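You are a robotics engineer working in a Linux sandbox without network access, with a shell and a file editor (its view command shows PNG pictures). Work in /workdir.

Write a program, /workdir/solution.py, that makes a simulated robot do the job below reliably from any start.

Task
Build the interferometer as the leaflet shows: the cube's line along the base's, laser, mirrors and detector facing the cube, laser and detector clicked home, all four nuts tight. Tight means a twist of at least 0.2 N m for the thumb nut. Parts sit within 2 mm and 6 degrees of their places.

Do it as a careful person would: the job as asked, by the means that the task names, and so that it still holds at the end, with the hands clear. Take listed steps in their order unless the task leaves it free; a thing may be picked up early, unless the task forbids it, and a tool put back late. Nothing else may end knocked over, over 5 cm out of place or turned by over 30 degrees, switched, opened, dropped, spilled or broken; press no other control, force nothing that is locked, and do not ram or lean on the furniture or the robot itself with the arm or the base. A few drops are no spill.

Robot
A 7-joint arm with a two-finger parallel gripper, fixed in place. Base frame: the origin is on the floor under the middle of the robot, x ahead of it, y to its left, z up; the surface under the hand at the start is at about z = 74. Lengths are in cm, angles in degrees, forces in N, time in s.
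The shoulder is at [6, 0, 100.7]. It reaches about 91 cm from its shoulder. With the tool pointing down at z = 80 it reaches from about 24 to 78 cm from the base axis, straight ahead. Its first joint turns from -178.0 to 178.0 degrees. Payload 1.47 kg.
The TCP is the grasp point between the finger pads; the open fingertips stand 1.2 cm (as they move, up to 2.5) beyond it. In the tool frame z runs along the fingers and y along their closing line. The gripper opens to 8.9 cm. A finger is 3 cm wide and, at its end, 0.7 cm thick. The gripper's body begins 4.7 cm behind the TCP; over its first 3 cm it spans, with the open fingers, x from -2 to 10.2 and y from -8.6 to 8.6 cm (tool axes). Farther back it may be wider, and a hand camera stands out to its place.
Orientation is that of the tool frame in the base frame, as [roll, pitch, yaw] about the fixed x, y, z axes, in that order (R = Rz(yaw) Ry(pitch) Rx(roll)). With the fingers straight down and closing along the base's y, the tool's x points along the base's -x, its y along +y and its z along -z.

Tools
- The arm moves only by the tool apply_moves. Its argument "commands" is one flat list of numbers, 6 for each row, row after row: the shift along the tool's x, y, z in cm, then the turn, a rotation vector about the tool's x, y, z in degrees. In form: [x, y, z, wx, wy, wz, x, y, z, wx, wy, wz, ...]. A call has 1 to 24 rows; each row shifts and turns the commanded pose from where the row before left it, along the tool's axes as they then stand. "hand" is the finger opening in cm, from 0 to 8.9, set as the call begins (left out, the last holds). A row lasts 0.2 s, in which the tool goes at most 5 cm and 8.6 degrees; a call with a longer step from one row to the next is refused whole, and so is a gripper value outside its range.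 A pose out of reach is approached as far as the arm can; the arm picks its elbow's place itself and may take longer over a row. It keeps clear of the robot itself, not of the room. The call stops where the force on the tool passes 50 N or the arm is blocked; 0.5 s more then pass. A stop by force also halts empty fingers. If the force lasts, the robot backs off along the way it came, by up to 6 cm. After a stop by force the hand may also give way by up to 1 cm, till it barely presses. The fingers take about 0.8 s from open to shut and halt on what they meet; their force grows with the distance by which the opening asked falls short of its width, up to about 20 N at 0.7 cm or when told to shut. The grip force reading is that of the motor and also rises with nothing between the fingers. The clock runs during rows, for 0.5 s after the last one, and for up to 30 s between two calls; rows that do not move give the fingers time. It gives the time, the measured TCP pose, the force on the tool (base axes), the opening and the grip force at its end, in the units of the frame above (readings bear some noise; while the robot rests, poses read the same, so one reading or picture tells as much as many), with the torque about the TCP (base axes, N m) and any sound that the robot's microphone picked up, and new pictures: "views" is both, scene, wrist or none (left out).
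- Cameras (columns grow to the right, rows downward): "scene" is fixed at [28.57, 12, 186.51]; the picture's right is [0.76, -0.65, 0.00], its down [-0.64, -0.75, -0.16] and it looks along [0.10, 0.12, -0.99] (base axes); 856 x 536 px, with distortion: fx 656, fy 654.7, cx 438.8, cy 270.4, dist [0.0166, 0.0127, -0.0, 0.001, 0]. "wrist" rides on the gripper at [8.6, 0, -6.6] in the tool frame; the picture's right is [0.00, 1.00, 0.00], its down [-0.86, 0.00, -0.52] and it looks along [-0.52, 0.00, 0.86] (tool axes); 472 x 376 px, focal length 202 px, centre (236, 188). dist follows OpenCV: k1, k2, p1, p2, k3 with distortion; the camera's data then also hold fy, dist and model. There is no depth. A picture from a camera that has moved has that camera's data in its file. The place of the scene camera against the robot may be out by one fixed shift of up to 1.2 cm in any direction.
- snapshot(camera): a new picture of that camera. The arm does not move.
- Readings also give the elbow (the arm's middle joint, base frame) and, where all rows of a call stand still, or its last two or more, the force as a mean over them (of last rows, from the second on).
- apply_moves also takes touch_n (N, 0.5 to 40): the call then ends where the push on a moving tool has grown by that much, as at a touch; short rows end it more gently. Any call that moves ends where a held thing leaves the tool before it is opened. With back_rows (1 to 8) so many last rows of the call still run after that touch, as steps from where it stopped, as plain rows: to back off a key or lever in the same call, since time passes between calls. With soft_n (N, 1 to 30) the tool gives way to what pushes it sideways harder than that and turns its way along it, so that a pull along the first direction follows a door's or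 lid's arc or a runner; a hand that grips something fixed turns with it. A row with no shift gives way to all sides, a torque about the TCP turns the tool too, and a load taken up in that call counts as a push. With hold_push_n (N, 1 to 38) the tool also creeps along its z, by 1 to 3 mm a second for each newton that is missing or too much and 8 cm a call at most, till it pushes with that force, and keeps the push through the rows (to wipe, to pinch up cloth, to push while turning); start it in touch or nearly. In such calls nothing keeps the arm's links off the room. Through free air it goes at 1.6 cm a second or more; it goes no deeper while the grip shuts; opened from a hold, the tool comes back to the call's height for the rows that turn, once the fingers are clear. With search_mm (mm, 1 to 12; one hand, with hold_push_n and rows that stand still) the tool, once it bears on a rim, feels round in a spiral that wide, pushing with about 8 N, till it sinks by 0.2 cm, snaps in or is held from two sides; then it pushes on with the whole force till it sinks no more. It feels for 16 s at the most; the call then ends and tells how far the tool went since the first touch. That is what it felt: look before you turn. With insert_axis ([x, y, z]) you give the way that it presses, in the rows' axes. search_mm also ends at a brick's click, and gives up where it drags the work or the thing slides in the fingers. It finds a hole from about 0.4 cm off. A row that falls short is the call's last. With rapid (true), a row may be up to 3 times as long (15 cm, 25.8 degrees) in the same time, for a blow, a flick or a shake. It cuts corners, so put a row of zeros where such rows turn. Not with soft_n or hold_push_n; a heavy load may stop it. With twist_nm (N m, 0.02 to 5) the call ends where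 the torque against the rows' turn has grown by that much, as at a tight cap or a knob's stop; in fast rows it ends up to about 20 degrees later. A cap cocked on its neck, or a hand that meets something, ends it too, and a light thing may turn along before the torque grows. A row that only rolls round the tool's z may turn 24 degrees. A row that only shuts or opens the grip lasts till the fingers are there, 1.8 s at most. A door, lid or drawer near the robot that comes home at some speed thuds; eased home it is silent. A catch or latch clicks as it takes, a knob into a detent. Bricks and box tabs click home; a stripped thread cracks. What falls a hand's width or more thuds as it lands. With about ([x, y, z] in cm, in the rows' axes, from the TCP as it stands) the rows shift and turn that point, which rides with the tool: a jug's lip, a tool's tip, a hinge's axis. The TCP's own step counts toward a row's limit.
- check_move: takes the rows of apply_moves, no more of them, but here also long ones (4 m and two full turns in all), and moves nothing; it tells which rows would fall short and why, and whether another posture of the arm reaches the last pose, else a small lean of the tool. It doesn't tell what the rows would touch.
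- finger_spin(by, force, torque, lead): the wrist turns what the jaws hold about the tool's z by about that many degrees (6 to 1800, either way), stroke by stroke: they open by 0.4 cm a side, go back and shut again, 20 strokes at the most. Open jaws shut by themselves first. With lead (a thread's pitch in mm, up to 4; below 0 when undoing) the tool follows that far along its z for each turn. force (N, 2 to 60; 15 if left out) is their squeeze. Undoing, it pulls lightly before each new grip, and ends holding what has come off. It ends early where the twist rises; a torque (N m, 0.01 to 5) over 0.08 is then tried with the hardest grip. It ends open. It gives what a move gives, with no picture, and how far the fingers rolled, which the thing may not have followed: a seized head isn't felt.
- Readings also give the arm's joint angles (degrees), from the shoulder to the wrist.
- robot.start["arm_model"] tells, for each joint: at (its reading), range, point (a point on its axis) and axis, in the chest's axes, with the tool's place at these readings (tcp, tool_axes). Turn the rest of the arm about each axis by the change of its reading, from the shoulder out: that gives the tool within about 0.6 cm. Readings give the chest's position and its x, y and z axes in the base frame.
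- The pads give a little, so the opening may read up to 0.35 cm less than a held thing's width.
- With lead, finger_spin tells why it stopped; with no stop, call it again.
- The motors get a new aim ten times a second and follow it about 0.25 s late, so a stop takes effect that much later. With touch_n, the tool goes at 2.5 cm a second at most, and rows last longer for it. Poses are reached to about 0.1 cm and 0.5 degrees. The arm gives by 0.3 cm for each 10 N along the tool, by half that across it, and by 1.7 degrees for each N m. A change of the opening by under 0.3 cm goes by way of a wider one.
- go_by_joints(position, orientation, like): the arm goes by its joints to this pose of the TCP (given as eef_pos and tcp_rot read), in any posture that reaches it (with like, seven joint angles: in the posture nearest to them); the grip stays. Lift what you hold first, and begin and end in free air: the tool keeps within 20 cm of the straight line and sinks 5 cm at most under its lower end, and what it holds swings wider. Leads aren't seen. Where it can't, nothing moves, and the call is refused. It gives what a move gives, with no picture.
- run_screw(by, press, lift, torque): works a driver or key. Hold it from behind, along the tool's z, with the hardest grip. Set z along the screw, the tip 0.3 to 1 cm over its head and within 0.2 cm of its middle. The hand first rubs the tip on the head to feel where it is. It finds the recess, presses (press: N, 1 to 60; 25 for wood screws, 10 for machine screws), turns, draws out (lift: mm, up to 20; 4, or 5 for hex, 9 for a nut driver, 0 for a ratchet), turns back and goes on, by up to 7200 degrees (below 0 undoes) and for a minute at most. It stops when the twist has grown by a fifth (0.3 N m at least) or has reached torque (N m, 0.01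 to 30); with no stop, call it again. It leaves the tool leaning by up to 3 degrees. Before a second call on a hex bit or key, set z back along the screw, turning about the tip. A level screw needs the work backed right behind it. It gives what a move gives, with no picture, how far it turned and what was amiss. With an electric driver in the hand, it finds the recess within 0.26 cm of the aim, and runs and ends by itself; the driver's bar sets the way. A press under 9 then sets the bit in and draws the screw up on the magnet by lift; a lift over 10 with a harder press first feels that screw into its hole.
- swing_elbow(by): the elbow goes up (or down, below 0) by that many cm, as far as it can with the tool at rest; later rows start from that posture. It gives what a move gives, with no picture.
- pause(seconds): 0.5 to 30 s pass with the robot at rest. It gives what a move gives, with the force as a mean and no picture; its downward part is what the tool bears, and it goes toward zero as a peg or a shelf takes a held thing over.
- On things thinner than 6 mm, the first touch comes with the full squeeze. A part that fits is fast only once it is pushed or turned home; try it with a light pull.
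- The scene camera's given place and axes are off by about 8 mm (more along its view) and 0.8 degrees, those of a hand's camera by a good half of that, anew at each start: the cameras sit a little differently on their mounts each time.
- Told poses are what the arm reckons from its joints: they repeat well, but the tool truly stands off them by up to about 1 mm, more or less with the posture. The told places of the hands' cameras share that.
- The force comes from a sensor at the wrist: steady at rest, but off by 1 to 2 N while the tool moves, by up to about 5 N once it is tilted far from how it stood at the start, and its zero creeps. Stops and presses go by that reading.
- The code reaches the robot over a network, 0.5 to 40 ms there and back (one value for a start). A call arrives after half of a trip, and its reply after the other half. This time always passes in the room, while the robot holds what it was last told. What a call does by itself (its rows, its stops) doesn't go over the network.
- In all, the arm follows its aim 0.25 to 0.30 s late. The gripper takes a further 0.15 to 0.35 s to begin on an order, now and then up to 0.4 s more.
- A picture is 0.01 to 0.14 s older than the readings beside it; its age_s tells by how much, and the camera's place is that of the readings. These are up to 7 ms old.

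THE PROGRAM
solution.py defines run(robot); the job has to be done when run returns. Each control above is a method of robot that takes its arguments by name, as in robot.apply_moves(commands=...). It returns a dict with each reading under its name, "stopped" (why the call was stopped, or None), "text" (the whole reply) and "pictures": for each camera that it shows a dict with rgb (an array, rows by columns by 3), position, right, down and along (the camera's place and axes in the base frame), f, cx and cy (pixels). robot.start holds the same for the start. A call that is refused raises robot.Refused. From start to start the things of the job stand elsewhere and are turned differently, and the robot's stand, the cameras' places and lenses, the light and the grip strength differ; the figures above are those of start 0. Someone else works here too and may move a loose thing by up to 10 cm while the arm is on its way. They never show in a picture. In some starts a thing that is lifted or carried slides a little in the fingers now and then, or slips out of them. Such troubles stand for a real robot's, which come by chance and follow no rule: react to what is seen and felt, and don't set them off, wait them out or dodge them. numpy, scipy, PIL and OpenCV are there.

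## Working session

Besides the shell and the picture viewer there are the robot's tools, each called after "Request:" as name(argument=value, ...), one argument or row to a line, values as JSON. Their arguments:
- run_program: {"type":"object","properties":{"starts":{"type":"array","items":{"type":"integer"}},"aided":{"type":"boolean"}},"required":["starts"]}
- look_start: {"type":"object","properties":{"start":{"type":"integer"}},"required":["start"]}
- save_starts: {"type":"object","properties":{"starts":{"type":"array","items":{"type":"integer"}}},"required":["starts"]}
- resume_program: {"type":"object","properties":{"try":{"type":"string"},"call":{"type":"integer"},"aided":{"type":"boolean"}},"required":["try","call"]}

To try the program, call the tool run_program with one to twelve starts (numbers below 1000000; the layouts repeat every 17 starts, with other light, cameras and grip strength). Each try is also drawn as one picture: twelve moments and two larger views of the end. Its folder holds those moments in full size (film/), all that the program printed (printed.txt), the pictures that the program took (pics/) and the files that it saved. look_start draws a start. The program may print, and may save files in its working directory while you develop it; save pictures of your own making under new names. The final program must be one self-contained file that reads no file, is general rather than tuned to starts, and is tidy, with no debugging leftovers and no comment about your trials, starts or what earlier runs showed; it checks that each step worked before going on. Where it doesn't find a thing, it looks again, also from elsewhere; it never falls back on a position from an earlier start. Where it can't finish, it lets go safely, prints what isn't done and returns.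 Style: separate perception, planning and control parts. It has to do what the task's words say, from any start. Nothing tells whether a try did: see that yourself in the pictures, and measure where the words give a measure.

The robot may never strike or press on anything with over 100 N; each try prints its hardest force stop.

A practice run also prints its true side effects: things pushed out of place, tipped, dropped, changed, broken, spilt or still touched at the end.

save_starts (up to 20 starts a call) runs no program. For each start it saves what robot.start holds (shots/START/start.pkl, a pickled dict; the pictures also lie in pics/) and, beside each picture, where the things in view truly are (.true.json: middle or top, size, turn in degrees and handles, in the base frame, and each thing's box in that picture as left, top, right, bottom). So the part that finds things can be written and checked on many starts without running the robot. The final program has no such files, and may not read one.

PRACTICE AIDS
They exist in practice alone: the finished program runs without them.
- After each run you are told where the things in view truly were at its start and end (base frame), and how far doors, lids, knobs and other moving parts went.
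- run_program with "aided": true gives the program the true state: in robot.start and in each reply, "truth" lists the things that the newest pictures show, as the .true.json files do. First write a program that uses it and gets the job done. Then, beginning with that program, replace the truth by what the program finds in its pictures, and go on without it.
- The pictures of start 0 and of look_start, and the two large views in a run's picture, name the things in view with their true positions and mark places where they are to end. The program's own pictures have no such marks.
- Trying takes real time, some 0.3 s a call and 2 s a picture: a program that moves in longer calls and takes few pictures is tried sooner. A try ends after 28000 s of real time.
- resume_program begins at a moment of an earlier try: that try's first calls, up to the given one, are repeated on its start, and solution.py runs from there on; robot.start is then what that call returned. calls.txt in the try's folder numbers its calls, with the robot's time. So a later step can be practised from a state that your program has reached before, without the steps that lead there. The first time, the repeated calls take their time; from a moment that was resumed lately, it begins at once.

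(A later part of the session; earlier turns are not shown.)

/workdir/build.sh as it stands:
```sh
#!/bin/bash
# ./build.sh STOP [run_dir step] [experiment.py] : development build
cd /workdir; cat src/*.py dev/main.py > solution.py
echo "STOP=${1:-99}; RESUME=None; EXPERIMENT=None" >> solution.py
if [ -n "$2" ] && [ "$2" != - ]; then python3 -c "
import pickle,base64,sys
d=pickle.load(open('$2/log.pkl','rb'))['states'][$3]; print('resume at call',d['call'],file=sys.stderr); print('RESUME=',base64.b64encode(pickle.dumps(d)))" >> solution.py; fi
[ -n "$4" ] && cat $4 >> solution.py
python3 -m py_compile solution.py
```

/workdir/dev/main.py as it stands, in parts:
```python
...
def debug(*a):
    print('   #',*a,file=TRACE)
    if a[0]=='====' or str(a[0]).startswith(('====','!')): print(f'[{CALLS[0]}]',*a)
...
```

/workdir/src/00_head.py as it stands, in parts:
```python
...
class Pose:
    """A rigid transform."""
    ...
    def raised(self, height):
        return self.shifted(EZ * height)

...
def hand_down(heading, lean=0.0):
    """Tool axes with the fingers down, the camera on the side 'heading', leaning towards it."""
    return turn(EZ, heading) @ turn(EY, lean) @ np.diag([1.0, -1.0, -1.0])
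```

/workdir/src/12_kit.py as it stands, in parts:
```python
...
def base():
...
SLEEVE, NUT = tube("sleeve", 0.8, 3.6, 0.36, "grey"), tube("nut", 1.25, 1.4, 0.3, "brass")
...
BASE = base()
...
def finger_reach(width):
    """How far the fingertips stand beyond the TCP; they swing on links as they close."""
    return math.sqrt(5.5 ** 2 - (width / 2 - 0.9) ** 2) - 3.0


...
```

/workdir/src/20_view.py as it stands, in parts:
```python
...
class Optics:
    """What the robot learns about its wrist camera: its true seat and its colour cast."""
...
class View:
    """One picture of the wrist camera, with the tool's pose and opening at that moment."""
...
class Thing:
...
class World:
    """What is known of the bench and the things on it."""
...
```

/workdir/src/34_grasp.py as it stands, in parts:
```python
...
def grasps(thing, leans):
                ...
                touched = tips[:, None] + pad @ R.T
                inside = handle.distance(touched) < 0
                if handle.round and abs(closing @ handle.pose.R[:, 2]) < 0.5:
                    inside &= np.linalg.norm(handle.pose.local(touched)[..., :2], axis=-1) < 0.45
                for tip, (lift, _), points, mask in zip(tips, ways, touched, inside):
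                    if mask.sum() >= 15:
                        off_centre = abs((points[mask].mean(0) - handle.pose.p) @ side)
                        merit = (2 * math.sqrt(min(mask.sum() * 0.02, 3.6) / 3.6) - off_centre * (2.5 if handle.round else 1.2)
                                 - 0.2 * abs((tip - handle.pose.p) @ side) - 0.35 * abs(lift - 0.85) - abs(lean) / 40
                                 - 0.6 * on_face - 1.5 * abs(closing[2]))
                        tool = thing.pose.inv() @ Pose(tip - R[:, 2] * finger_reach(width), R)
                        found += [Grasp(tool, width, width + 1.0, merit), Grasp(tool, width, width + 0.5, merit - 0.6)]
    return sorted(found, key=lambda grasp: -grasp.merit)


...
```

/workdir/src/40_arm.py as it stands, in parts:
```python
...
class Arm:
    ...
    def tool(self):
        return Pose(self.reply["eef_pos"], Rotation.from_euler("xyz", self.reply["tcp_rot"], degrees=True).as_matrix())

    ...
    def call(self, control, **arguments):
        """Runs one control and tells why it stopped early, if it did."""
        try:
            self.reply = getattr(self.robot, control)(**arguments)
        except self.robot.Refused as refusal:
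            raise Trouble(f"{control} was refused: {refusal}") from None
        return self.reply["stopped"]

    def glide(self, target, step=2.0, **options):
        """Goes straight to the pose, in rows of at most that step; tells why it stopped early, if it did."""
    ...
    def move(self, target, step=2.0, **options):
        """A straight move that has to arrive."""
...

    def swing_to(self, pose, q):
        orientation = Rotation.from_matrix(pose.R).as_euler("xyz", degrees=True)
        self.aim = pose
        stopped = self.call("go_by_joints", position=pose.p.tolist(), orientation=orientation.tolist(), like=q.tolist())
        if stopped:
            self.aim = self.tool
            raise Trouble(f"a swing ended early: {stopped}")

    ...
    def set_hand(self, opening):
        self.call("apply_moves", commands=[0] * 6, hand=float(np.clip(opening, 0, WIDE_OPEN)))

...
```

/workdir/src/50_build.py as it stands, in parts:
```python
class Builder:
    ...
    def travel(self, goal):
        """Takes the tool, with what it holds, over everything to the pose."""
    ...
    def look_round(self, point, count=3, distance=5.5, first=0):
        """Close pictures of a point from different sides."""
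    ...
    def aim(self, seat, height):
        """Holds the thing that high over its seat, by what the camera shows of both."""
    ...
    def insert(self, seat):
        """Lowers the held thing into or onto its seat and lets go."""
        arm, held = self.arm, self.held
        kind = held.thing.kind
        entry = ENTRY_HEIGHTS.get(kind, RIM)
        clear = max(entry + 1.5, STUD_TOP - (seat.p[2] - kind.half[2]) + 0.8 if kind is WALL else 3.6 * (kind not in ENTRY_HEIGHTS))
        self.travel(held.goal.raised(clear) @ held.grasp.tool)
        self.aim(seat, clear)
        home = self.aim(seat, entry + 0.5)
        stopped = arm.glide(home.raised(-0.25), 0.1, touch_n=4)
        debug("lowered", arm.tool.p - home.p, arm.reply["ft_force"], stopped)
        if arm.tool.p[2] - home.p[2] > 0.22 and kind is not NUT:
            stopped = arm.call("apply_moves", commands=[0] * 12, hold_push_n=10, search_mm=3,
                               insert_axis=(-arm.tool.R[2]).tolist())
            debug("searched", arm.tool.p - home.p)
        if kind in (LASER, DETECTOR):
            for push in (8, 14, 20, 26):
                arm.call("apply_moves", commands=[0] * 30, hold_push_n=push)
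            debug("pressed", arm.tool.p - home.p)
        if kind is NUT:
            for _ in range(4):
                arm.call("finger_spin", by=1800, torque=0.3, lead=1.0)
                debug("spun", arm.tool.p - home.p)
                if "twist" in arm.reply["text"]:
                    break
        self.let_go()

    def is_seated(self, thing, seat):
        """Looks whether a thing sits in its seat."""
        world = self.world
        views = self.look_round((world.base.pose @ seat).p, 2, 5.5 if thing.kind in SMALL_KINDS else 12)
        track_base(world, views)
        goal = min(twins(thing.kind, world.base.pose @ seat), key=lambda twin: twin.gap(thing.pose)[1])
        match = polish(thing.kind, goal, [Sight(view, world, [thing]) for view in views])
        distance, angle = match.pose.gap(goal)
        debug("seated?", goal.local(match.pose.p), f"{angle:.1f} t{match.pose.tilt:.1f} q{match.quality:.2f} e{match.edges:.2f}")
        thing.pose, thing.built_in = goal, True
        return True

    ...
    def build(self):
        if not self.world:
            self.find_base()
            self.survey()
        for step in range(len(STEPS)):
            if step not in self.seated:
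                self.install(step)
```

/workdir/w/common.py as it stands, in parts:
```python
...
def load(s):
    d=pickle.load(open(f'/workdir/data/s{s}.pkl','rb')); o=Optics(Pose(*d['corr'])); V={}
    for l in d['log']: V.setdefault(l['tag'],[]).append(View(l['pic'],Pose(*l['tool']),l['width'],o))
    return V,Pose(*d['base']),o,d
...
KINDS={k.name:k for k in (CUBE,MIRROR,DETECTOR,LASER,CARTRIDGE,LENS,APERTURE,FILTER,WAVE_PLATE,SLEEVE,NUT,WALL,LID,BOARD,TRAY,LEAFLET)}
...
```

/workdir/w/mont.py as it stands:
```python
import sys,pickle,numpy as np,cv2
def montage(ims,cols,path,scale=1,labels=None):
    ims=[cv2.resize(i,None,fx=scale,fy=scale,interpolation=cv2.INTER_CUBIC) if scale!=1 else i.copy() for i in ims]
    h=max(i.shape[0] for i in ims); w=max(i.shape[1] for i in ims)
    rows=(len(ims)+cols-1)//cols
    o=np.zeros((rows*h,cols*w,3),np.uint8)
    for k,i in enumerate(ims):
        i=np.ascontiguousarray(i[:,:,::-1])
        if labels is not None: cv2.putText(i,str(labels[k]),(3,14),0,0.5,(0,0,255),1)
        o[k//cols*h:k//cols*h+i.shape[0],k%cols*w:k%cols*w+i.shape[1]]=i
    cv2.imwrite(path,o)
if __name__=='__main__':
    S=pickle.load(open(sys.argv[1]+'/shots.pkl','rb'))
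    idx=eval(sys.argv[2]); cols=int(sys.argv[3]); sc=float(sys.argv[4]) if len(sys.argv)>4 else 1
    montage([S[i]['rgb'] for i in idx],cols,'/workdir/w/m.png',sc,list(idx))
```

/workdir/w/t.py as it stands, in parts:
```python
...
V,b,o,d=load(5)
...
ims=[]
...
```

```bash
cd /workdir && grep 'lowered\|searched\|seated?\|==== step\|Trying' runs/010_start1/trace.txt | cut -c1-110; awk '/==== step 10/,0' runs/010_start1/trace.txt | cut -c1-260 | grep -v 'swing_to\|look<look_round' | head -75
```

```text
   # ==== step 1 mirror t 126 real 0
   # lowered [-0.02 -0.03  0.38] [-0.5, 0.2, -0.3] stopped in row 9: the force on the tool changed by as much 
   # searched [-0.08 -0.15  0.05]
   # seated? [ 0.01  0.01 -0.09] 3.3 t3.0 q0.03 e0.58
   # ==== step 2 mirror t 208 real 82
   # lowered [0.03 0.03 0.01] [-0.5, 0.3, 0.4] stopped in row 13: the force on the tool changed by as much as 
   # seated? [ 0.   -0.04 -0.01] 0.6 t0.0 q0.02 e0.53
   # ==== step 3 detector t 349 real 217
   # lowered [-0.03  0.01 -0.  ] [-0.5, 0.3, -1.1] stopped in row 13: the force on the tool changed by as much
   # seated? [ 0.07 -0.03 -0.02] 3.1 t3.0 q0.54 e0.71
   # ==== step 4 laser t 414 real 257
   # lowered [-0.03  0.03  0.32] [-0.6, 0.4, -0.4] stopped in row 10: the force on the tool changed by as much
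   # searched [-0.03  0.03  0.02]
   # seated? [ 0.05  0.   -0.02] 0.4 t0.0 q0.89 e0.59
   # ==== step 5 lens t 481 real 301
   # lowered [ 0.05 -0.    0.03] [-0.9, 0.2, 0.7] stopped in row 13: the force on the tool changed by as much 
   # seated? [-0.   -0.03 -0.05] 2.8 t0.0 q0.69 e0.54
   # ==== step 6 aperture t 531 real 327
   # lowered [-0.01 -0.05  0.3 ] [-0.9, 0.2, 0.0] stopped in row 10: the force on the tool changed by as much 
   # searched [-0.17 -0.02 -0.04]
   # seated? [ 0.02  0.01 -0.02] 0.2 t0.0 q0.90 e0.55
   # ==== step 7 cartridge t 607 real 375
   # lowered [0.01 0.03 0.22] [-1.1, -0.1, -0.1] stopped in row 11: the force on the tool changed by as much a
   # searched [-0.08 -0.1  -0.11]
   # seated? [ 0.02  0.07 -0.05] 2.9 t2.6 q0.20 e0.49
   # ==== step 8 filter t 666 real 415
   # lowered [-0.04 -0.   -0.01] [-0.9, 0.2, 0.1] stopped in row 13: the force on the tool changed by as much 
   # seated? [ 0.03 -0.01 -0.  ] 0.9 t0.0 q0.69 e0.56
   # ==== step 9 wave plate t 721 real 451
   # lowered [ 0.01  0.   -0.04] [-0.6, 0.3, -0.2] stopped in row 13: the force on the tool changed by as much
   # seated? [ 0.01 -0.05  0.  ] 1.6 t0.0 q0.51 e0.56
   # ==== step 10 sleeve t 767 real 482
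   # lowered [ 0.01 -0.02  3.72] [-0.6, 0.2, -0.7] stopped in row 24: the force on the tool changed by as much
   # searched [0.02 0.02 0.11]
   # ==== step 10 sleeve t 767 real 482
   # match sleeve [-6.94 14.78  0.01] t0 q0.88 e0.51 w4.45 [] False
   # plan sleeve True lean 0 w1.6/2.6 m1.59 [-0.48 -0.13  1.55]
446 look<look<pick {'views': 'wrist'} 1 [59.36, 48.09, 81.42] e [-0.01, 0.02, 0.06] [0.1, 0.0, 0.1] F [-0.57, 0.22, -0.24] [-0.01, -0.12, -0.02] w 8.8 
   # last look [0.04 0.02 0.  ] 1.4 q0.98 e0.74
447 set_hand<pick<install {'hand': 2.6} 1 [59.36, 48.09, 81.42] e [-0.01, 0.02, 0.06] [0.1, 0.0, 0.1] F [-0.59, 0.2, -0.3] [-0.02, -0.12, -0.02] w 2.64 
448 glide<pick<install {'touch_n': 5} 8 [59.32, 48.09, 77.35] e [-0.05, 0.02, -0.01] [0.1, 0.0, 0.1] F [-0.7, 0.1, -0.1] [0.01, -0.13, -0.01] w 2.64 
   # at grasp [-0.05  0.02 -0.01] [-0.7, 0.1, -0.1]
449 set_hand<pick<install {'hand': 0.0} 1 [59.32, 48.09, 77.35] e [-0.05, 0.02, -0.01] [0.1, 0.0, 0.1] F [-0.66, 0.17, -0.34] [-0.05, -0.09, -0.01] w 1.6 
   # closed 1.6 1.6 28.2 [-0.5, 0.4, -0.6]
450 glide<move<pick  5 [59.32, 48.08, 79.87] e [0.0, -0.01, 0.02] [0.0, 0.1, -0.0] F [-0.5, 0.1, -0.9] [0.0, -0.1, -0.02] w 1.6 
   # lifted 1.6 [-0.5, 0.1, -0.9] [0.0, -0.1, -0.02]
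451 glide<move<travel  3 [59.29, 48.04, 83.98] e [-0.03, -0.04, -0.02] [-0.0, 0.0, 0.0] F [-0.5, 0.3, -0.8] [-0.03, -0.08, -0.02] w 1.6 
453 glide<move<aim {'touch_n': 8} 1 [41.66, 35.9, 85.48] e [-0.02, 0.03, 0.03] [-0.0, -0.1, -0.0] F [-0.5, 0.4, -0.4] [-0.04, -0.09, -0.01] w 1.6 
454 look<look<check_grip {'views': 'wrist'} 1 [41.66, 35.9, 85.48] e [-0.02, 0.03, 0.03] [-0.0, -0.1, -0.0] F [-0.56, 0.36, -0.49] [-0.05, -0.1, -0.02] w 1.6 
   # hand [-0.12 -0.01 -0.  ] [-0.01  0.02  0.  ] q-0.02 e0.59
   # hand [-0.35  0.07  0.23] [0.26 1.35 0.35] q-0.00 e0.37
   # base [ 0.07 -0.12  0.  ] -0.04 e0.60
455 glide<move<aim  1 [41.75, 35.81, 85.5] e [0.02, -0.01, 0.06] [-0.0, -0.1, 0.0] F [-0.5, 0.2, -0.4] [-0.01, -0.11, -0.01] w 1.6 
456 glide<move<aim {'touch_n': 8} 2 [41.75, 35.81, 84.47] e [0.02, -0.01, 0.03] [-0.0, -0.1, 0.0] F [-0.7, 0.1, -0.5] [0.0, -0.12, -0.01] w 1.6 
457 look<look<check_grip {'views': 'wrist'} 1 [41.76, 35.81, 84.5] e [0.03, -0.01, 0.06] [-0.0, -0.1, 0.0] F [-0.64, 0.27, -0.52] [0.0, -0.13, -0.02] w 1.6 
   # hand [ 0.04 -0.02  0.  ] [-0.01  0.01  0.  ] q0.08 e0.53
   # hand [-0.09  0.04  0.11] [-0.23  2.51  0.27] q0.09 e0.41
   # base [ 0. -0.  0.] -0.05 e0.62
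458 glide<move<aim  1 [41.76, 35.81, 84.5] e [0.04, 0.02, 0.06] [-0.0, -0.1, 0.0] F [-0.6, 0.4, -0.4] [-0.04, -0.11, -0.02] w 1.6 
459 glide<insert<install {'touch_n': 4} 24 [41.73, 35.77, 82.26] e [0.01, -0.02, 0.2] [-0.0, -0.1, 0.0] F [-0.6, 0.2, -0.7] [-0.02, -0.12, -0.02] w 1.6 stopped in row 24: the force on the tool changed by as much as was asked; the commanded pose now lies on the
   # lowered [ 0.01 -0.02  3.72] [-0.6, 0.2, -0.7] stopped in row 24: the force on the tool changed by as much as was asked; the commanded pose now lies on the row's line, as far along as the tool got
460 insert<install {'hold_push_n': 10, 'search_mm': 3, 'insert_axis': [0.0017453283658983086, -1.22514845490862e-16, 0.9999984769132877]} 2 [41.74, 35.81, 78.65] e [0.02, 0.02, -3.61] [-0.3, 0.7, 0.7] F [-0.44, -0.69, 5.66] [0.01, -0.11, -0.02] w 1.47 the tool
   # searched [0.02 0.02 0.11]
461 set_hand<let_go<insert {'hand': 2.3} 1 [41.72, 35.83, 78.65] e [-0.0, 0.04, -3.61] [-0.3, 0.7, 0.8] F [-0.48, 0.12, -0.36] [0.01, -0.1, -0.02] w 2.32 
462 glide<move<let_go  4 [41.99, 35.63, 78.09] e [0.29, -0.19, -2.56] [-0.8, 1.1, 1.0] F [-5.0, -9.7, 19.6] [-0.36, -0.32, -0.15] w 2.43 
463 glide<move<let_go  6 [41.44, 36.0, 79.64] e [-0.26, 0.18, -1.01] [0.2, -0.3, -0.5] F [-0.7, 0.4, -0.4] [-0.05, -0.12, -0.01] w 2.32 
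464 glide<move<travel  2 [41.19, 36.2, 82.95] e [-0.25, 0.2, -1.05] [0.4, -0.5, -0.4] F [-1.0, -0.1, -0.8] [0.03, -0.15, -0.01] w 2.32 
465 glide<move<travel  1 [41.42, 36.01, 84.0] e [-0.02, 0.01, 0.0] [-0.0, 0.2, 0.1] F [-0.4, 0.4, -0.6] [-0.04, -0.09, -0.02] w 2.32 
468 glide<move<travel  3 [73.9, -13.66, 80.79] e [0.03, 0.01, -0.01] [-0.0, 0.1, 0.1] F [-0.6, 0.3, -0.4] [-0.03, -0.11, 0.0] w 2.27 
469 set_hand<look_round<inspect {'hand': 8.8} 1 [73.9, -13.66, 80.78] e [0.03, 0.01, -0.02] [-0.0, 0.1, 0.1] F [-0.6, 0.36, -0.44] [-0.06, -0.08, -0.01] w 8.77 
   # match sleeve [ 47.04 -18.26   0.03] t0 q0.94 e0.57 w5.31 [] False
   # plan sleeve False lean 0 w1.6/2.6 m1.59 [0.48 0.13 1.55]
476 look<look<pick {'views': 'wrist'} 1 [74.47, -13.51, 81.37] e [-0.01, -0.02, -0.01] [-0.1, -0.0, 0.0] F [-0.58, 0.23, -0.73] [-0.02, -0.13, -0.02] w 8.77 
   # last look [-0.    0.04 -0.  ] 1.4 q0.74 e0.54
477 set_hand<pick<install {'hand': 2.6} 1 [74.47, -13.51, 81.36] e [-0.01, -0.02, -0.02] [-0.1, -0.1, 0.0] F [-0.59, 0.21, -0.73] [-0.04, -0.11, -0.02] w 2.56 
478 glide<pick<install {'touch_n': 5} 8 [74.47, -13.49, 77.4] e [-0.01, -0.0, 0.02] [-0.1, -0.1, 0.0] F [-0.6, 0.2, -0.4] [-0.01, -0.11, -0.01] w 2.56 
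   # at grasp [-0.01 -0.    0.02] [-0.6, 0.2, -0.4]
479 set_hand<pick<install {'hand': 0.0} 1 [74.46, -13.49, 77.39] e [-0.02, -0.0, 0.01] [-0.1, -0.1, 0.0] F [-0.59, 0.29, -0.56] [-0.01, -0.1, 0.0] w 1.6 
   # closed 1.6 1.6 28.4 [-0.5, 0.1, -0.8]
480 glide<move<pick  6 [74.46, -13.5, 79.95] e [0.0, -0.01, 0.06] [0.0, -0.0, 0.0] F [-0.4, 0.2, -1.1] [-0.01, -0.08, -0.02] w 1.6 
   # lifted 1.6 [-0.4, 0.2, -1.1] [-0.01, -0.08, -0.02]
481 glide<move<travel  3 [74.5, -13.51, 84.05] e [0.04, -0.01, 0.05] [-0.0, 0.0, 0.0] F [-0.3, 0.2, -0.8] [-0.02, -0.06, -0.02] w 1.6 
483 glide<move<travel {'touch_n': 12} 3 [41.72, 24.28, 80.37] e [-0.01, -0.02, 0.02] [-0.2, -0.0, 0.1] F [-0.4, 0.4, -0.9] [-0.05, -0.09, -0.01] w 1.6 
484 look<look<check_grip {'views': 'wrist'} 1 [41.73, 24.28, 80.4] e [0.0, -0.02, 0.05] [-0.2, -0.0, 0.1] F [-0.42, 0.12, -0.83] [0.01, -0.12, -0.01] w 1.6 
   # hand [-0.01 -0.03  0.  ] [-0.01  0.01  0.  ] q-0.25 e0.58
   # hand [-0.31 -0.07  1.06] [ -0.51 -22.47   0.1 ] q-0.25 e0.39
485 glide<move<put_down  4 [41.78, 24.31, 78.2] e [0.03, 0.02, 0.05] [-0.2, 0.0, 0.1] F [-0.5, 0.1, -0.6] [0.0, -0.12, -0.01] w 1.6 
486 glide<put_down<install {'touch_n': 3} 17 [41.8, 24.3, 77.38] e [0.05, 0.01, 0.53] [-0.2, 0.0, 0.1] F [-0.8, -0.2, -0.3] [0.03, -0.1, -0.01] w 1.6 stopped in row 13: the force on the tool changed by as much as was asked; the commanded pose now lies on the r
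   # put down [0.05 0.01 0.03] [-0.8, -0.2, -0.3] stopped in row 13: the force on the tool changed by as much as was asked; the commanded pose now lies on the row's line, as far along as the tool got
487 set_hand<let_go<put_down {'hand': 2.3} 1 [41.8, 24.3, 77.38] e [0.05, 0.01, 0.0] [-0.2, 0.0, 0.1] F [-0.48, 0.16, -0.56] [-0.02, -0.1, -0.01] w 2.27 
488 glide<move<let_go  5 [41.75, 24.3, 79.33] e [-0.05, -0.01, -0.05] [0.0, 0.0, 0.0] F [-0.2, 0.3, -0.7] [-0.02, -0.05, -0.02] w 2.27 
489 glide<move<let_go  1 [41.68, 24.26, 81.35] e [-0.07, -0.05, 0.02] [0.0, -0.0, 0.0] F [-0.4, 0.0, -0.7] [0.01, -0.08, -0.02] w 2.27 
490 glide<move<travel  1 [41.72, 24.29, 81.99] e [0.04, 0.03, -0.01] [-0.0, 0.0, 0.0] F [-0.6, 0.0, -0.5] [0.02, -0.11, -0.01] w 2.27 
492 glide<move<travel  1 [41.35, 24.0, 80.85] e [-0.01, -0.04, 0.05] [-0.2, -0.1, 0.2] F [-0.4, 0.1, -0.5] [0.01, -0.1, -0.02] w 2.27 
493 set_hand<look_round<inspect {'hand': 8.8} 1 [41.34, 24.0, 80.85] e [-0.02, -0.04, 0.05] [-0.2, -0.1, 0.2] F [-0.42, 0.18, -0.59] [-0.02, -0.11, -0.02] w 8.77 
   # match sleeve [ -2.65 -15.24   0.02] t0 q0.86 e0.49 w4.50 [] False
   # plan sleeve False lean 0 w1.6/2.6 m1.59 [-0.43  0.25  1.55]
500 look<look<pick {'views': 'wrist'} 1 [40.92, 24.22, 81.42] e [-0.02, -0.02, 0.06] [0.1, 0.0, 0.0] F [-0.64, 0.13, -0.56] [-0.03, -0.11, -0.02] w 8.77 
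   # last look [-0.01  0.02 -0.  ] 1.5 q0.82 e0.64
501 set_hand<pick<install {'hand': 2.6} 1 [40.92, 24.22, 81.42] e [-0.02, -0.02, 0.06] [0.1, 0.0, 0.0] F [-0.64, 0.1, -0.62] [-0.01, -0.13, -0.02] w 2.59 
502 glide<pick<install {'touch_n': 5} 8 [40.96, 24.24, 77.37] e [0.02, 0.0, 0.01] [0.1, 0.0, 0.0] F [-0.7, 0.1, -0.7] [0.01, -0.13, -0.02] w 2.59 
   # at grasp [0.02 0.   0.01] [-0.7, 0.1, -0.7]
503 set_hand<pick<install {'hand': 0.0} 1 [40.93, 24.25, 77.36] e [-0.01, 0.01, -0.0] [0.1, 0.0, 0.0] F [-0.58, 0.06, -0.75] [0.01, -0.1, -0.02] w 1.6 
   # closed 1.6 1.6 27.4 [-0.5, 0.0, -0.6]
504 glide<move<pick  5 [40.91, 24.23, 79.85] e [-0.02, -0.02, -0.01] [-0.0, -0.1, 0.0] F [-0.6, 0.3, -1.1] [-0.02, -0.11, -0.02] w 1.6 
   # lifted 1.6 [-0.6, 0.3, -1.1] [-0.02, -0.11, -0.02]
505 glide<move<travel  3 [40.87, 24.21, 84.02] e [-0.04, -0.02, 0.02] [-0.0, 0.0, 0.0] F [-0.9, 0.0, -1.0] [0.02, -0.14, -0.02] w 1.6 
507 glide<move<travel {'touch_n': 12} 3 [40.84, 23.76, 80.36] e [-0.05, 0.0, 0.01] [0.0, 0.0, 0.1] F [-0.6, 0.1, -0.6] [0.02, -0.1, -0.01] w 1.6 
508 look<look<check_grip {'views': 'wrist'} 1 [40.84, 23.76, 80.39] e [-0.05, 0.0, 0.04] [0.0, 0.0, 0.1] F [-0.64, 0.27, -0.76] [-0.02, -0.14, -0.02] w 1.6 
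```

```bash
cd /workdir && head -3 runs/010_start1/calls.txt; tail -2 runs/010_start1/calls.txt; grep -n 'search_mm' runs/010_start1/trace.txt | sed 's/{.*}//' | cut -c1-420; awk '/==== step 2/,/==== step 3/' runs/010_start1/trace.txt | grep 'match\|look_round<inspect' | cut -c1-130 | head -20
cat > w/logv.py <<'EOF'
# usage: from w/mk.sh scripts: L=load_log(dir) ; v=view_of(entry)
def load_log(d):
    return pickle.load(open(f'/workdir/runs/{d}/log.pkl','rb'))['log']
def world_of(e):
    d=e['state']; K=dict(KINDS,base=BASE); t=lambda x:Thing(K[x[0]],Pose(x[1],x[2]),x[3],x[4]); th=[t(x) for x in d['things']]
    w=World(th[0].pose); w.things=th; w.base=th[0]; w.leads=[t(x) for x in d['leads']]; w.outline=d['outline']; w.table=d['table']; return w
def view_of(e,st=None):
    d=st or e['state']; o=Optics(Pose(*d['corr']),d['bal']) if d else Optics()
    v=View(dict(e['pic'],rgb=cv2.imdecode(e['png'],1)),Pose(*e['tool']),e['width'],o); v.call=e['call']; v.tag=e['tag']; return v
def sheet(ims,cols,path='/workdir/w/m.png'):
    h,w=ims[0].shape[:2]; out=np.zeros((-(-len(ims)//cols)*h,cols*w,3),np.uint8)
    for k,im in enumerate(ims): out[k//cols*h:k//cols*h+h,k%cols*w:k%cols*w+w]=im
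    cv2.imwrite(path,out[...,::-1])
def label(im,t):
    im=np.ascontiguousarray(im); cv2.putText(im,str(t),(2,11),cv2.FONT_HERSHEY_SIMPLEX,0.4,(255,255,0),1); return im
EOF
cat w/mk.sh; cat w/logv.py >> w/common.py
```

```text
1 3.3 s go_by_joints
2 4.0 s apply_moves
3 6.0 s go_by_joints
584 1118.0 s apply_moves
585 1119.0 s apply_moves
52:113 insert<install  2 [59.29, 27.56, 79.18] e [-0.08, -0.15, -0.33] [2.1, -0.6, -0.1] F [-1.11, -0.11, 7.48] [-0.11, -0.03, 0.0] w 2.59 the tool went since the first touch: [-0.08, -0.12, 0.03] | stopped in row 2: it sank and bears again, or is held from two sides; the commanded pose is now the measured one
278:266 insert<install  2 [49.0, 38.01, 79.17] e [-0.03, 0.03, -0.3] [-0.2, 0.0, -0.2] F [-2.83, -1.51, 5.56] [-0.09, 0.01, 0.0] w 2.0 the tool went since the first touch: [-0.02, 0.01, -0.08] | heard: snap | stopped in row 2: it sank and bears again, or is held from two sides; the commanded pose is now the measured one
380:334 insert<install  2 [51.12, 35.79, 79.1] e [-0.17, -0.02, -0.34] [1.5, 1.3, 0.2] F [-0.34, -1.46, 7.51] [-0.16, -0.02, 0.01] w 2.4 the tool went since the first touch: [-0.14, 0.01, 0.0]
430:367 insert<install  2 [53.39, 39.88, 78.99] e [-0.08, -0.1, -0.33] [0.2, 1.7, -0.5] F [-1.63, -0.14, 7.51] [-0.02, -0.16, -0.02] w 2.16 the tool went since the first touch: [-0.11, -0.12, -0.32] | stopped in row 2: it sank and bears again, or is held from two sides; the commanded pose is now the measured one
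572:460 insert<install  2 [41.74, 35.81, 78.65] e [0.02, 0.02, -3.61] [-0.3, 0.7, 0.7] F [-0.44, -0.69, 5.66] [0.01, -0.11, -0.02] w 1.47 the tool went since the first touch: [-0.01, 0.01, -0.07] | stopped in row 2: it sank and bears again, or is held from two sides; the commanded pose is now the measured one
   # match laser [-15.21  13.93  -0.4 ] t90 q0.71 e0.43 w11.45 ['nut 7.10', 'wave plate 5.46', 'detector 2.91', 'mirror 2.50', 'ca
   # match cartridge [-10.04 -18.67  -0.5 ] t0 q0.92 e0.43 w8.81 ['sleeve 3.59', 'nut 1.37', 'mirror 0.50'] False
   # match sleeve [-6.84 14.77  0.  ] t0 q0.75 e0.42 w8.72 ['cartridge 3.57'] False
   # match sleeve [ 47.05 -18.6    0.  ] t0 q0.79 e0.52 w6.49 ['cartridge 2.24'] False
   # match lens [-49.15   2.6   -0.4 ] t0 q0.72 e0.53 w5.96 [] False
   # match aperture [-19.96   8.3   -0.4 ] t180 q0.84 e0.46 w5.59 ['lens 0.98'] False
   # match nut [ 32.48 -20.71  -0.55] t90 q0.83 e0.31 w5.26 ['laser 2.24', 'wave plate 1.22', 'detector 0.54', 'cartridge 0.42'] F
   # match nut [  5.5  -14.61  -0.55] t90 q0.82 e0.31 w5.12 ['laser 2.84', 'wave plate 1.01', 'cartridge 0.96'] False
   # match nut [ 17.28 -14.7   -0.15] t90 q0.87 e0.33 w4.86 ['laser 2.95', 'wave plate 1.15'] False
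   # match nut [ 24.46 -12.97  -0.15] t90 q0.86 e0.29 w4.83 ['laser 2.28', 'wave plate 0.99', 'cartridge 0.55'] False
   # match wave plate [-15.75  -1.37  -0.4 ] t0 q0.54 e0.48 w4.80 ['nut 1.60', 'detector 1.28', 'detector 1.13'] False
   # match sleeve [ 26.58 -21.29   0.  ] t0 q0.67 e0.47 w4.32 ['cartridge 2.01'] False
   # match cartridge [ 2.83 -0.45  1.3 ] t180 q0.29 e0.34 w3.90 ['sleeve 2.69'] True
   # match sleeve [26.98 -8.32  0.4 ] t0 q0.49 e0.44 w3.17 ['cartridge 1.05'] False
   # match detector [-15.44   3.86  -0.4 ] t180 q0.41 e0.52 w3.01 [] False
   # match filter [-46.58  -3.61  -0.4 ] t180 q0.44 e0.47 w2.77 ['mirror 0.53'] False
   # match sleeve [6.62 0.08 1.8 ] t0 q0.11 e0.28 w0.83 [] True
   # match mirror [-19.2  -11.01   0.4 ] t0 q0.03 e0.51 w0.41 [] False
   # match laser [-15.35  13.99  -0.54] t0 q0.91 e0.44 w8.54 ['nut 3.63', 'wave plate 3.03'] False
   # match filter [-46.59  -3.66  -0.41] t0 q0.63 e0.57 w3.31 [] False
#!/bin/bash
export OMP_NUM_THREADS=1 OPENBLAS_NUM_THREADS=1; cd /workdir; cat src/*.py w/common.py $1 > w/t_$$.py; shift; python3 w/t_$$.py "$@"; rm w/t_$$.py
```

```bash
cd /workdir && python3 - <<'EOF'
p='/workdir/src/40_arm.py'; s=open(p).read()
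s=s.replace('''    def swing_to(''','''    def press(self, force, search=0):
        """Pushes straight down; with a search width (mm), feels round for the hole first."""
        options = dict(search_mm=search) if search else {}
        stopped = self.call("apply_moves", commands=[0] * 18, hold_push_n=force, insert_axis=(-self.tool.R[2]).tolist(), **options)
        self.aim = self.tool
        return stopped

    def swing_to(''')
open(p,'w').write(s)
p='/workdir/src/34_grasp.py'; s=open(p).read()
s=s.replace("- 0.2 * abs((tip - handle.pose.p) @ side)","- (0.2 if lean else 0.7) * abs((tip - handle.pose.p) @ side)")
open(p,'w').write(s)
p='/workdir/src/50_build.py'; s=open(p).read()
a=s.index("        if arm.tool.p[2] - home.p[2] > 0.22"); b=s.index("        if kind is NUT:\n")
s=s[:a]+'''        for _ in range(2):
            if arm.tool.p[2] - home.p[2] > 0.22 and kind is not NUT:
                arm.press(8, 3)
                debug("searched", arm.tool.p - home.p)
                arm.glide(arm.tool.raised(home.p[2] - arm.tool.p[2] - 0.25), 0.1, touch_n=4)
'''+s[b:]
s=s.replace('''                arm.call("finger_spin", by=1800, torque=0.3, lead=1.0)
''','''                arm.call("finger_spin", by=1800, torque=0.3, lead=1.0)
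                arm.aim = arm.tool
''')
s=s.replace('''        views = self.look_round((world.base.pose @ seat).p, 2,''','''        thing.built_in = True
        views = self.look_round((world.base.pose @ seat).p, 2,''')
open(p,'w').write(s)
EOF
cat > dev/e_push.py <<'EOF'
def EXPERIMENT(b):
    arm=b.arm; w=b.world
    p=w.base.pose((-3,-15,0)); p[2]=w.table+8
    b.travel(Pose(p,hand_down(30))); arm.set_hand(0)
    def touch():
        arm.move(Pose([p[0],p[1],w.table+3.2],hand_down(30))); arm.glide(arm.aim.raised(-1.5),0.1,touch_n=3); debug('touch',arm.tool.p[2]-w.table,finger_reach(arm.width))
    def up(d,**k): arm.call('apply_moves',commands=[0,0,-d,0,0,0],**k)
    touch(); arm.press(15); up(0)
    for k in range(8): up(0.15)
    arm.aim=arm.tool; touch(); arm.press(15); arm.call('apply_moves',commands=[0]*18,soft_n=1); up(1)
    arm.aim=arm.tool; touch(); arm.press(15); up(-0.2,touch_n=0.5); up(1)
    arm.aim=arm.tool; arm.move(arm.tool.raised(3)); arm.set_hand(2.6); touch();  arm.move(arm.tool.raised(5))
    b.build()
EOF
./build.sh 20 runs/010_start1 10 dev/e_push.py
```

```text
resume at call 438
```

Request:
resume_program(
  try="runs/010_start1",
  call=438,
)

```text
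start 1: the program ran to its end; ended at 1634 s after 438 calls; force stops 0; side effects: none; picture: runs/011_start1/film.png
truly, at the start (base frame, cm): beam splitter cube middle [18.2, 40.0, 75.1], turned 178.0 degrees; aperture slide middle [46.1, 53.1, 75.4], turned -173.0 degrees; lens slide middle [21.4, 69.9, 75.4], turned 177.0 degrees; mirror mount middle [32.6, 38.7, 76.2], turned -137.0 degrees; mirror mount middle [13.7, 44.7, 75.4], turned -126.0 degrees; wave plate slide middle [42.1, 43.3, 75.4], turned -127.0 degrees; filter slide middle [18.9, 63.6, 75.4], turned 153.0 degrees; drying cartridge middle [33.8, 27.0, 75.3], turned 10.0 degrees; housing wall middle [40.5, 66.2, 75.8], turned -125.0 degrees; clear lid middle [80.2, 15.6, 75.3], turned -49.0 degrees; corner sleeve middle [59.8, 48.3, 75.8], turned 160.0 degrees; corner sleeve middle [57.7, -0.9, 75.8], turned 31.0 degrees; corner sleeve middle [73.9, -13.6, 75.8], turned -40.0 degrees; corner sleeve middle [67.1, 7.9, 76.2], turned -176.0 degrees; laser module middle [53.4, 53.7, 75.3], turned 138.0 degrees; detector module middle [46.1, 47.0, 75.4], turned 0.0 degrees
truly, at the end (base frame, cm): beam splitter cube middle [55.9, 31.0, 76.9], turned 135.0 degrees; aperture slide middle [51.2, 35.7, 77.2], turned -45.0 degrees; lens slide middle [53.1, 33.8, 77.2], turned 134.0 degrees; mirror mount middle [60.1, 35.2, 77.2], turned 45.0 degrees; mirror mount middle [59.4, 27.4, 77.2], turned -45.0 degrees; wave plate slide middle [58.1, 33.2, 77.2], turned -136.0 degrees; filter slide middle [53.5, 28.7, 77.2], turned -135.0 degrees; drying cartridge middle [53.5, 40.0, 77.1], turned 177.0 degrees; housing wall middle [54.0, 32.8, 77.2], turned 135.0 degrees; clear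 lid middle [54.1, 32.8, 80.4], turned -45.0 degrees; corner sleeve middle [41.3, 35.3, 77.2], turned -141.0 degrees; corner sleeve middle [66.9, 30.3, 77.2], turned 163.0 degrees; corner sleeve middle [56.5, 20.0, 77.2], turned 143.0 degrees; corner sleeve middle [51.6, 45.6, 77.2], turned -113.0 degrees; laser module middle [49.0, 37.9, 77.1], turned -45.0 degrees; detector module middle [51.7, 26.8, 77.2], turned -46.0 degrees
[467] ==== step 10 sleeve t 804 real 447
[503] ==== step 11 sleeve t 865 real 500
[538] ==== step 12 sleeve t 927 real 557
[572] ==== step 13 sleeve t 1006 real 652
[609] ==== step 14 wall t 1085 real 744
[641] ==== step 15 lid t 1154 real 818
[674] ==== step 16 nut t 1236 real 945
[707] ==== step 17 nut t 1309 real 1022
[741] ==== step 18 nut t 1395 real 1152
[775] ==== step 19 nut t 1469 real 1242
Trying again: the fingers met something on their way to the nut.
Trying again: the fingers met something on their way to the nut.
Trying again: the fingers met something on their way to the nut.
Trying again: the fingers met something on their way to the nut.
Trying again: the fingers met something on their way to the nut.
Trying again: the fingers met something on their way to the nut.
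File "solution.py", line 1984, in build
    self.install(step)
    ~~~~~~~~~~~~^^^^^^
  File "solution.py", line 2021, in inst
    return inst0(s,step)
  File "solution.py", line 1976, in install
    raise Lost(f"the {kind.name} could not be built in")
<run_path>.Lost: the nut could not be built in

[876] ==== end t 1634 real 1367
```

```bash
cd /workdir && cat > w/tr.sh <<'EOF'
#!/bin/bash
# w/tr.sh run from to [width] : trace between call numbers, without swings and looks
awk -v a=$2 -v b=$3 '/^[0-9]+ /{n=$1} n>=a&&n<=b' /workdir/runs/$1/trace.txt | grep -v 'swing_to\|look<look_round\|move<travel' | sed "s/stopped in row \([0-9]*\): the force on the tool changed.*/TOUCH\1/; s/, 'insert_axis': \[[^]]*\]//; s/; the commanded pose is now the measured one/ ANCHOR/; s/-0\.0\([],]\)/0\1/g; s/ 0\.0\([],]\)/ 0\1/g; s/, /,/g" | cut -c1-${4:-230}
EOF
chmod +x w/tr.sh; w/tr.sh 011_start1 439 467 170; grep 'lowered\|searched\|seated?\|==== step\|Trying\|spun\|large' runs/011_start1/trace.txt | cut -c1-70
```

```text
440 set_hand<EXPERIMENT<run {'hand': 0.0} 1 [41.39,24.57,82.05] e [0.03,0.02,0.05] [0.0,0.2,-0.1] F [-0.66,0.23,-0.29] [0.0,-0.13,-0.01] w 0.0 
441 glide<move<touch  3 [41.39,24.56,77.24] e [0.03,0.01,0.04] [0.0,0.2,-0.1] F [-0.7,0.5,-0.3] [-0.04,-0.14,-0.02] w 0.0 
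442 glide<touch<EXPERIMENT {'touch_n': 3} 15 [41.36,24.54,76.45] e [0.0,-0.01,0.75] [0.0,0.2,-0.1] F [-0.7,0.2,0.2] [-0.02,-0.11,-0.01] w 0.0 TOUCH11
   # touch 2.453290439908031 2.4258639865002145
443 press<EXPERIMENT<run {'hold_push_n': 15} 3 [41.36,24.55,76.44] e [0.0,0,-0.01] [0.0,0,-0.1] F [-6.09,-3.66,14.45] [-0.11,0.04,-0.02] w 0.0 
444 up<EXPERIMENT<run  1 [41.36,24.55,76.44] e [0.0,0,0] [0.0,0,0] F [-6.8,-4.11,16.05] [-0.08,-0.01,-0.01] w 0.0 
445 up<EXPERIMENT<run  1 [41.36,24.55,76.44] e [0.0,0,0] [0.0,0,0] F [-6.1,-3.5,14.2] [-0.13,0.02,-0.01] w 0.0 
446 up<EXPERIMENT<run  1 [41.36,24.55,76.44] e [0.0,0,0] [0.0,0,0] F [-5.2,-2.9,11.7] [-0.11,0,-0.02] w 0.0 
447 up<EXPERIMENT<run  1 [41.36,24.55,76.44] e [0.0,0,0] [0.0,0,0] F [-3.2,-1.7,7.0] [-0.08,-0.02,-0.01] w 0.0 
448 up<EXPERIMENT<run  1 [41.36,24.55,76.44] e [0.0,0,0] [0.0,0,0] F [-2.5,-1.2,4.7] [-0.05,-0.06,-0.01] w 0.0 
449 up<EXPERIMENT<run  1 [41.36,24.55,76.44] e [0.0,0,0] [0.0,0.1,0] F [-0.7,0,0] [0.01,-0.14,-0.01] w 0.0 
450 up<EXPERIMENT<run  1 [41.35,24.55,76.55] e [-0.01,0,0.11] [0.0,0.1,0] F [-0.5,0.2,-0.6] [-0.01,-0.1,-0.01] w 0.0 
451 up<EXPERIMENT<run  1 [41.35,24.55,76.81] e [-0.01,0,0.37] [0.0,0.1,0] F [-0.7,0.4,-0.6] [-0.05,-0.12,-0.02] w 0.0 
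452 up<EXPERIMENT<run  1 [41.36,24.54,76.88] e [0.0,-0.01,0.44] [0.0,0.1,0] F [-0.7,0.2,-0.5] [-0.01,-0.12,-0.02] w 0.0 
453 glide<move<touch  1 [41.34,24.53,77.21] e [-0.02,-0.02,0.01] [0.0,0.1,-0.1] F [-0.6,0.1,-0.7] [0.01,-0.12,-0.02] w 0.0 
454 glide<touch<EXPERIMENT {'touch_n': 3} 15 [41.39,24.55,76.44] e [0.03,0,0.74] [0.0,0.1,-0.1] F [-0.7,0.2,0.2] [0.0,-0.13,-0.02] w 0.0 TOUCH10
   # touch 2.4432904399080257 2.4258639865002145
455 press<EXPERIMENT<run {'hold_push_n': 15} 3 [41.39,24.55,76.44] e [0.03,0,0] [0.0,0,-0.1] F [-6.33,-3.77,15.12] [-0.09,0.05,-0.01] w 0.0 
456 EXPERIMENT<run<<module> {'soft_n': 1} 3 [41.2,24.46,76.45] e [-0.19,-0.09,0.01] [-0.2,-0.1,0.1] F [-0.27,-0.05,4.96] [-0.06,-0.16,-0.02] w 0.0 
457 up<EXPERIMENT<run  1 [41.06,24.43,77.28] e [-0.33,-0.12,0.84] [-0.2,-0.3,0] F [-0.6,0.3,-0.5] [-0.04,-0.12,-0.02] w 0.0 
458 glide<move<touch  1 [41.44,24.55,77.29] e [0.08,0,0.09] [0,0.2,0.5] F [-0.5,0.5,-0.4] [-0.07,-0.1,-0.01] w 0.0 
459 glide<touch<EXPERIMENT {'touch_n': 3} 15 [41.43,24.54,76.46] e [0.07,-0.01,0.76] [0,0.2,0.4] F [-0.5,0.5,-0.1] [-0.05,-0.12,-0.01] w 0.0 TOUCH10
   # touch 2.4632904399080218 2.4258639865002145
460 press<EXPERIMENT<run {'hold_push_n': 15} 3 [41.43,24.55,76.45] e [0.07,0,-0.01] [0,0.1,0.4] F [-6.04,-3.52,14.75] [-0.18,0.09,-0.01] w 0.0 
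461 up<EXPERIMENT<run {'touch_n': 0.5} 1 [41.43,24.56,76.46] e [0.0,0.01,0.01] [0.0,0.1,0] F [-0.5,0.6,0.6] [-0.05,-0.11,-0.02] w 0.0 TOUCH1
462 up<EXPERIMENT<run  1 [41.4,24.55,77.41] e [-0.03,0,0.96] [0.0,0.1,0] F [-0.7,0.5,-0.4] [-0.05,-0.13,-0.02] w 0.0 
463 glide<move<EXPERIMENT  2 [41.41,24.53,80.38] e [0.01,-0.02,-0.03] [0,0.1,0.1] F [-0.4,0,-0.3] [0.01,-0.08,-0.01] w 0.0 
464 set_hand<EXPERIMENT<run {'hand': 2.6} 1 [41.41,24.53,80.38] e [0.01,-0.02,-0.03] [0.0,0,-0.1] F [-0.51,0.21,-0.4] [-0.03,-0.08,-0.02] w 2.59 
465 glide<move<touch  2 [41.37,24.52,77.26] e [0.01,-0.03,0.06] [0.0,0.1,-0.3] F [-0.5,0.4,-0.7] [-0.05,-0.1,-0.01] w 2.59 
466 glide<touch<EXPERIMENT {'touch_n': 3} 15 [41.4,24.56,76.52] e [0.04,0.01,0.82] [0.0,0.1,-0.3] F [-0.3,0.6,-0.2] [-0.04,-0.09,-0.02] w 2.59 TOUCH9
   # touch 2.523290439908024 2.4857975719124017
467 glide<move<EXPERIMENT  3 [41.37,24.56,81.54] e [-0.03,0,0.02] [0,0.1,0] F [-0.5,0.1,-0.6] [0.01,-0.1,-0.02] w 2.59 
   # ==== step 10 sleeve t 804 real 447
   # ==== step 10 sleeve t 804 real 447
   # lowered [0.07 0.01 0.22] [-0.6, 0.1, -0.3] stopped in row 12: the
   # seated? [ 0.03 -0.08  0.19] 7.0 t0.0 q0.42 e0.55
   # ==== step 11 sleeve t 865 real 500
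   # lowered [-0.01 -0.    5.28] [-1.1, 0.6, -0.6] stopped in row 10: 
   # searched [-0.05  0.05  0.18]
   # seated? [-0.06 -0.04  0.24] 6.9 t1.4 q0.34 e0.55
   # ==== step 12 sleeve t 927 real 557
   # lowered [-0.02  0.02  1.96] [-1.3, 0.0, -0.5] stopped in row 19: 
   # searched [ 0.04 -0.   -0.07]
   # seated? [-0.02  0.1   0.19] 6.9 t0.0 q0.45 e0.54
   # ==== step 13 sleeve t 1006 real 652
   # lowered [0.11 0.06 0.26] [-0.5, 1.4, -0.3] stopped in row 14: the
   # searched [ 0.03 -0.02  0.24]
   # searched [-0.02 -0.1   0.22]
   # seated? [-0.08 -0.01  0.19] 0.0 t0.0 q0.43 e0.54
   # ==== step 14 wall t 1085 real 744
   # large wall [0.07 0.15 0.  ] q0.53 e0.47
   # lowered [-0.03 -0.04  0.24] [-1.0, 0.3, -1.6] stopped in row 14: 
   # searched [-0.08 -0.01  0.13]
   # seated? [-0.02 -0.06  0.08] 0.0 t0.0 q0.21 e0.60
   # ==== step 15 lid t 1154 real 818
   # large lid [-0.05  0.05  0.01] q0.87 e0.65
   # lowered [0.02 0.02 0.27] [-1.4, 0.2, -3.5] stopped in row 24: the
   # searched [-0.03 -0.15  0.24]
   # searched [0.05 0.19 0.15]
   # seated? [ 0.    0.46 -0.04] 0.0 t0.0 q0.46 e0.26
   # ==== step 16 nut t 1236 real 945
   # lowered [0.01 0.09 1.25] [-1.6, 0.2, -0.6] stopped in row 10: the
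   # spun [ 0.11 -0.08  1.04]
   # spun [ 0.11 -0.08  1.04]
   # spun [ 0.11 -0.08  1.04]
   # spun [ 0.11 -0.08  1.04]
   # seated? [ 0.04 -0.18 -1.03] 0.0 t0.0 q-0.97 e0.18
   # ==== step 17 nut t 1309 real 1022
   # lowered [-0.04  0.04  0.02] [-0.9, 0.4, -0.4] stopped in row 21: 
   # spun [-0.28 -0.15 -0.08]
   # spun [-0.28 -0.15 -0.08]
   # spun [-0.28 -0.15 -0.08]
   # spun [-0.28 -0.15 -0.08]
   # seated? [-0.01  0.48 -0.57] 0.0 t12.0 q-0.73 e0.19
   # ==== step 18 nut t 1395 real 1152
   # lowered [ 0.01 -0.04 -0.03] [-1.6, 0.3, -1.6] stopped in row 21: 
   # spun [-0.08 -0.04 -0.14]
   # spun [-0.08 -0.04 -0.14]
   # spun [-0.08 -0.04 -0.14]
   # spun [-0.08 -0.04 -0.14]
   # seated? [-0.01 -0.04 -0.46] 73.6 t89.5 q-0.99 e0.05
   # ==== step 19 nut t 1469 real 1242
```

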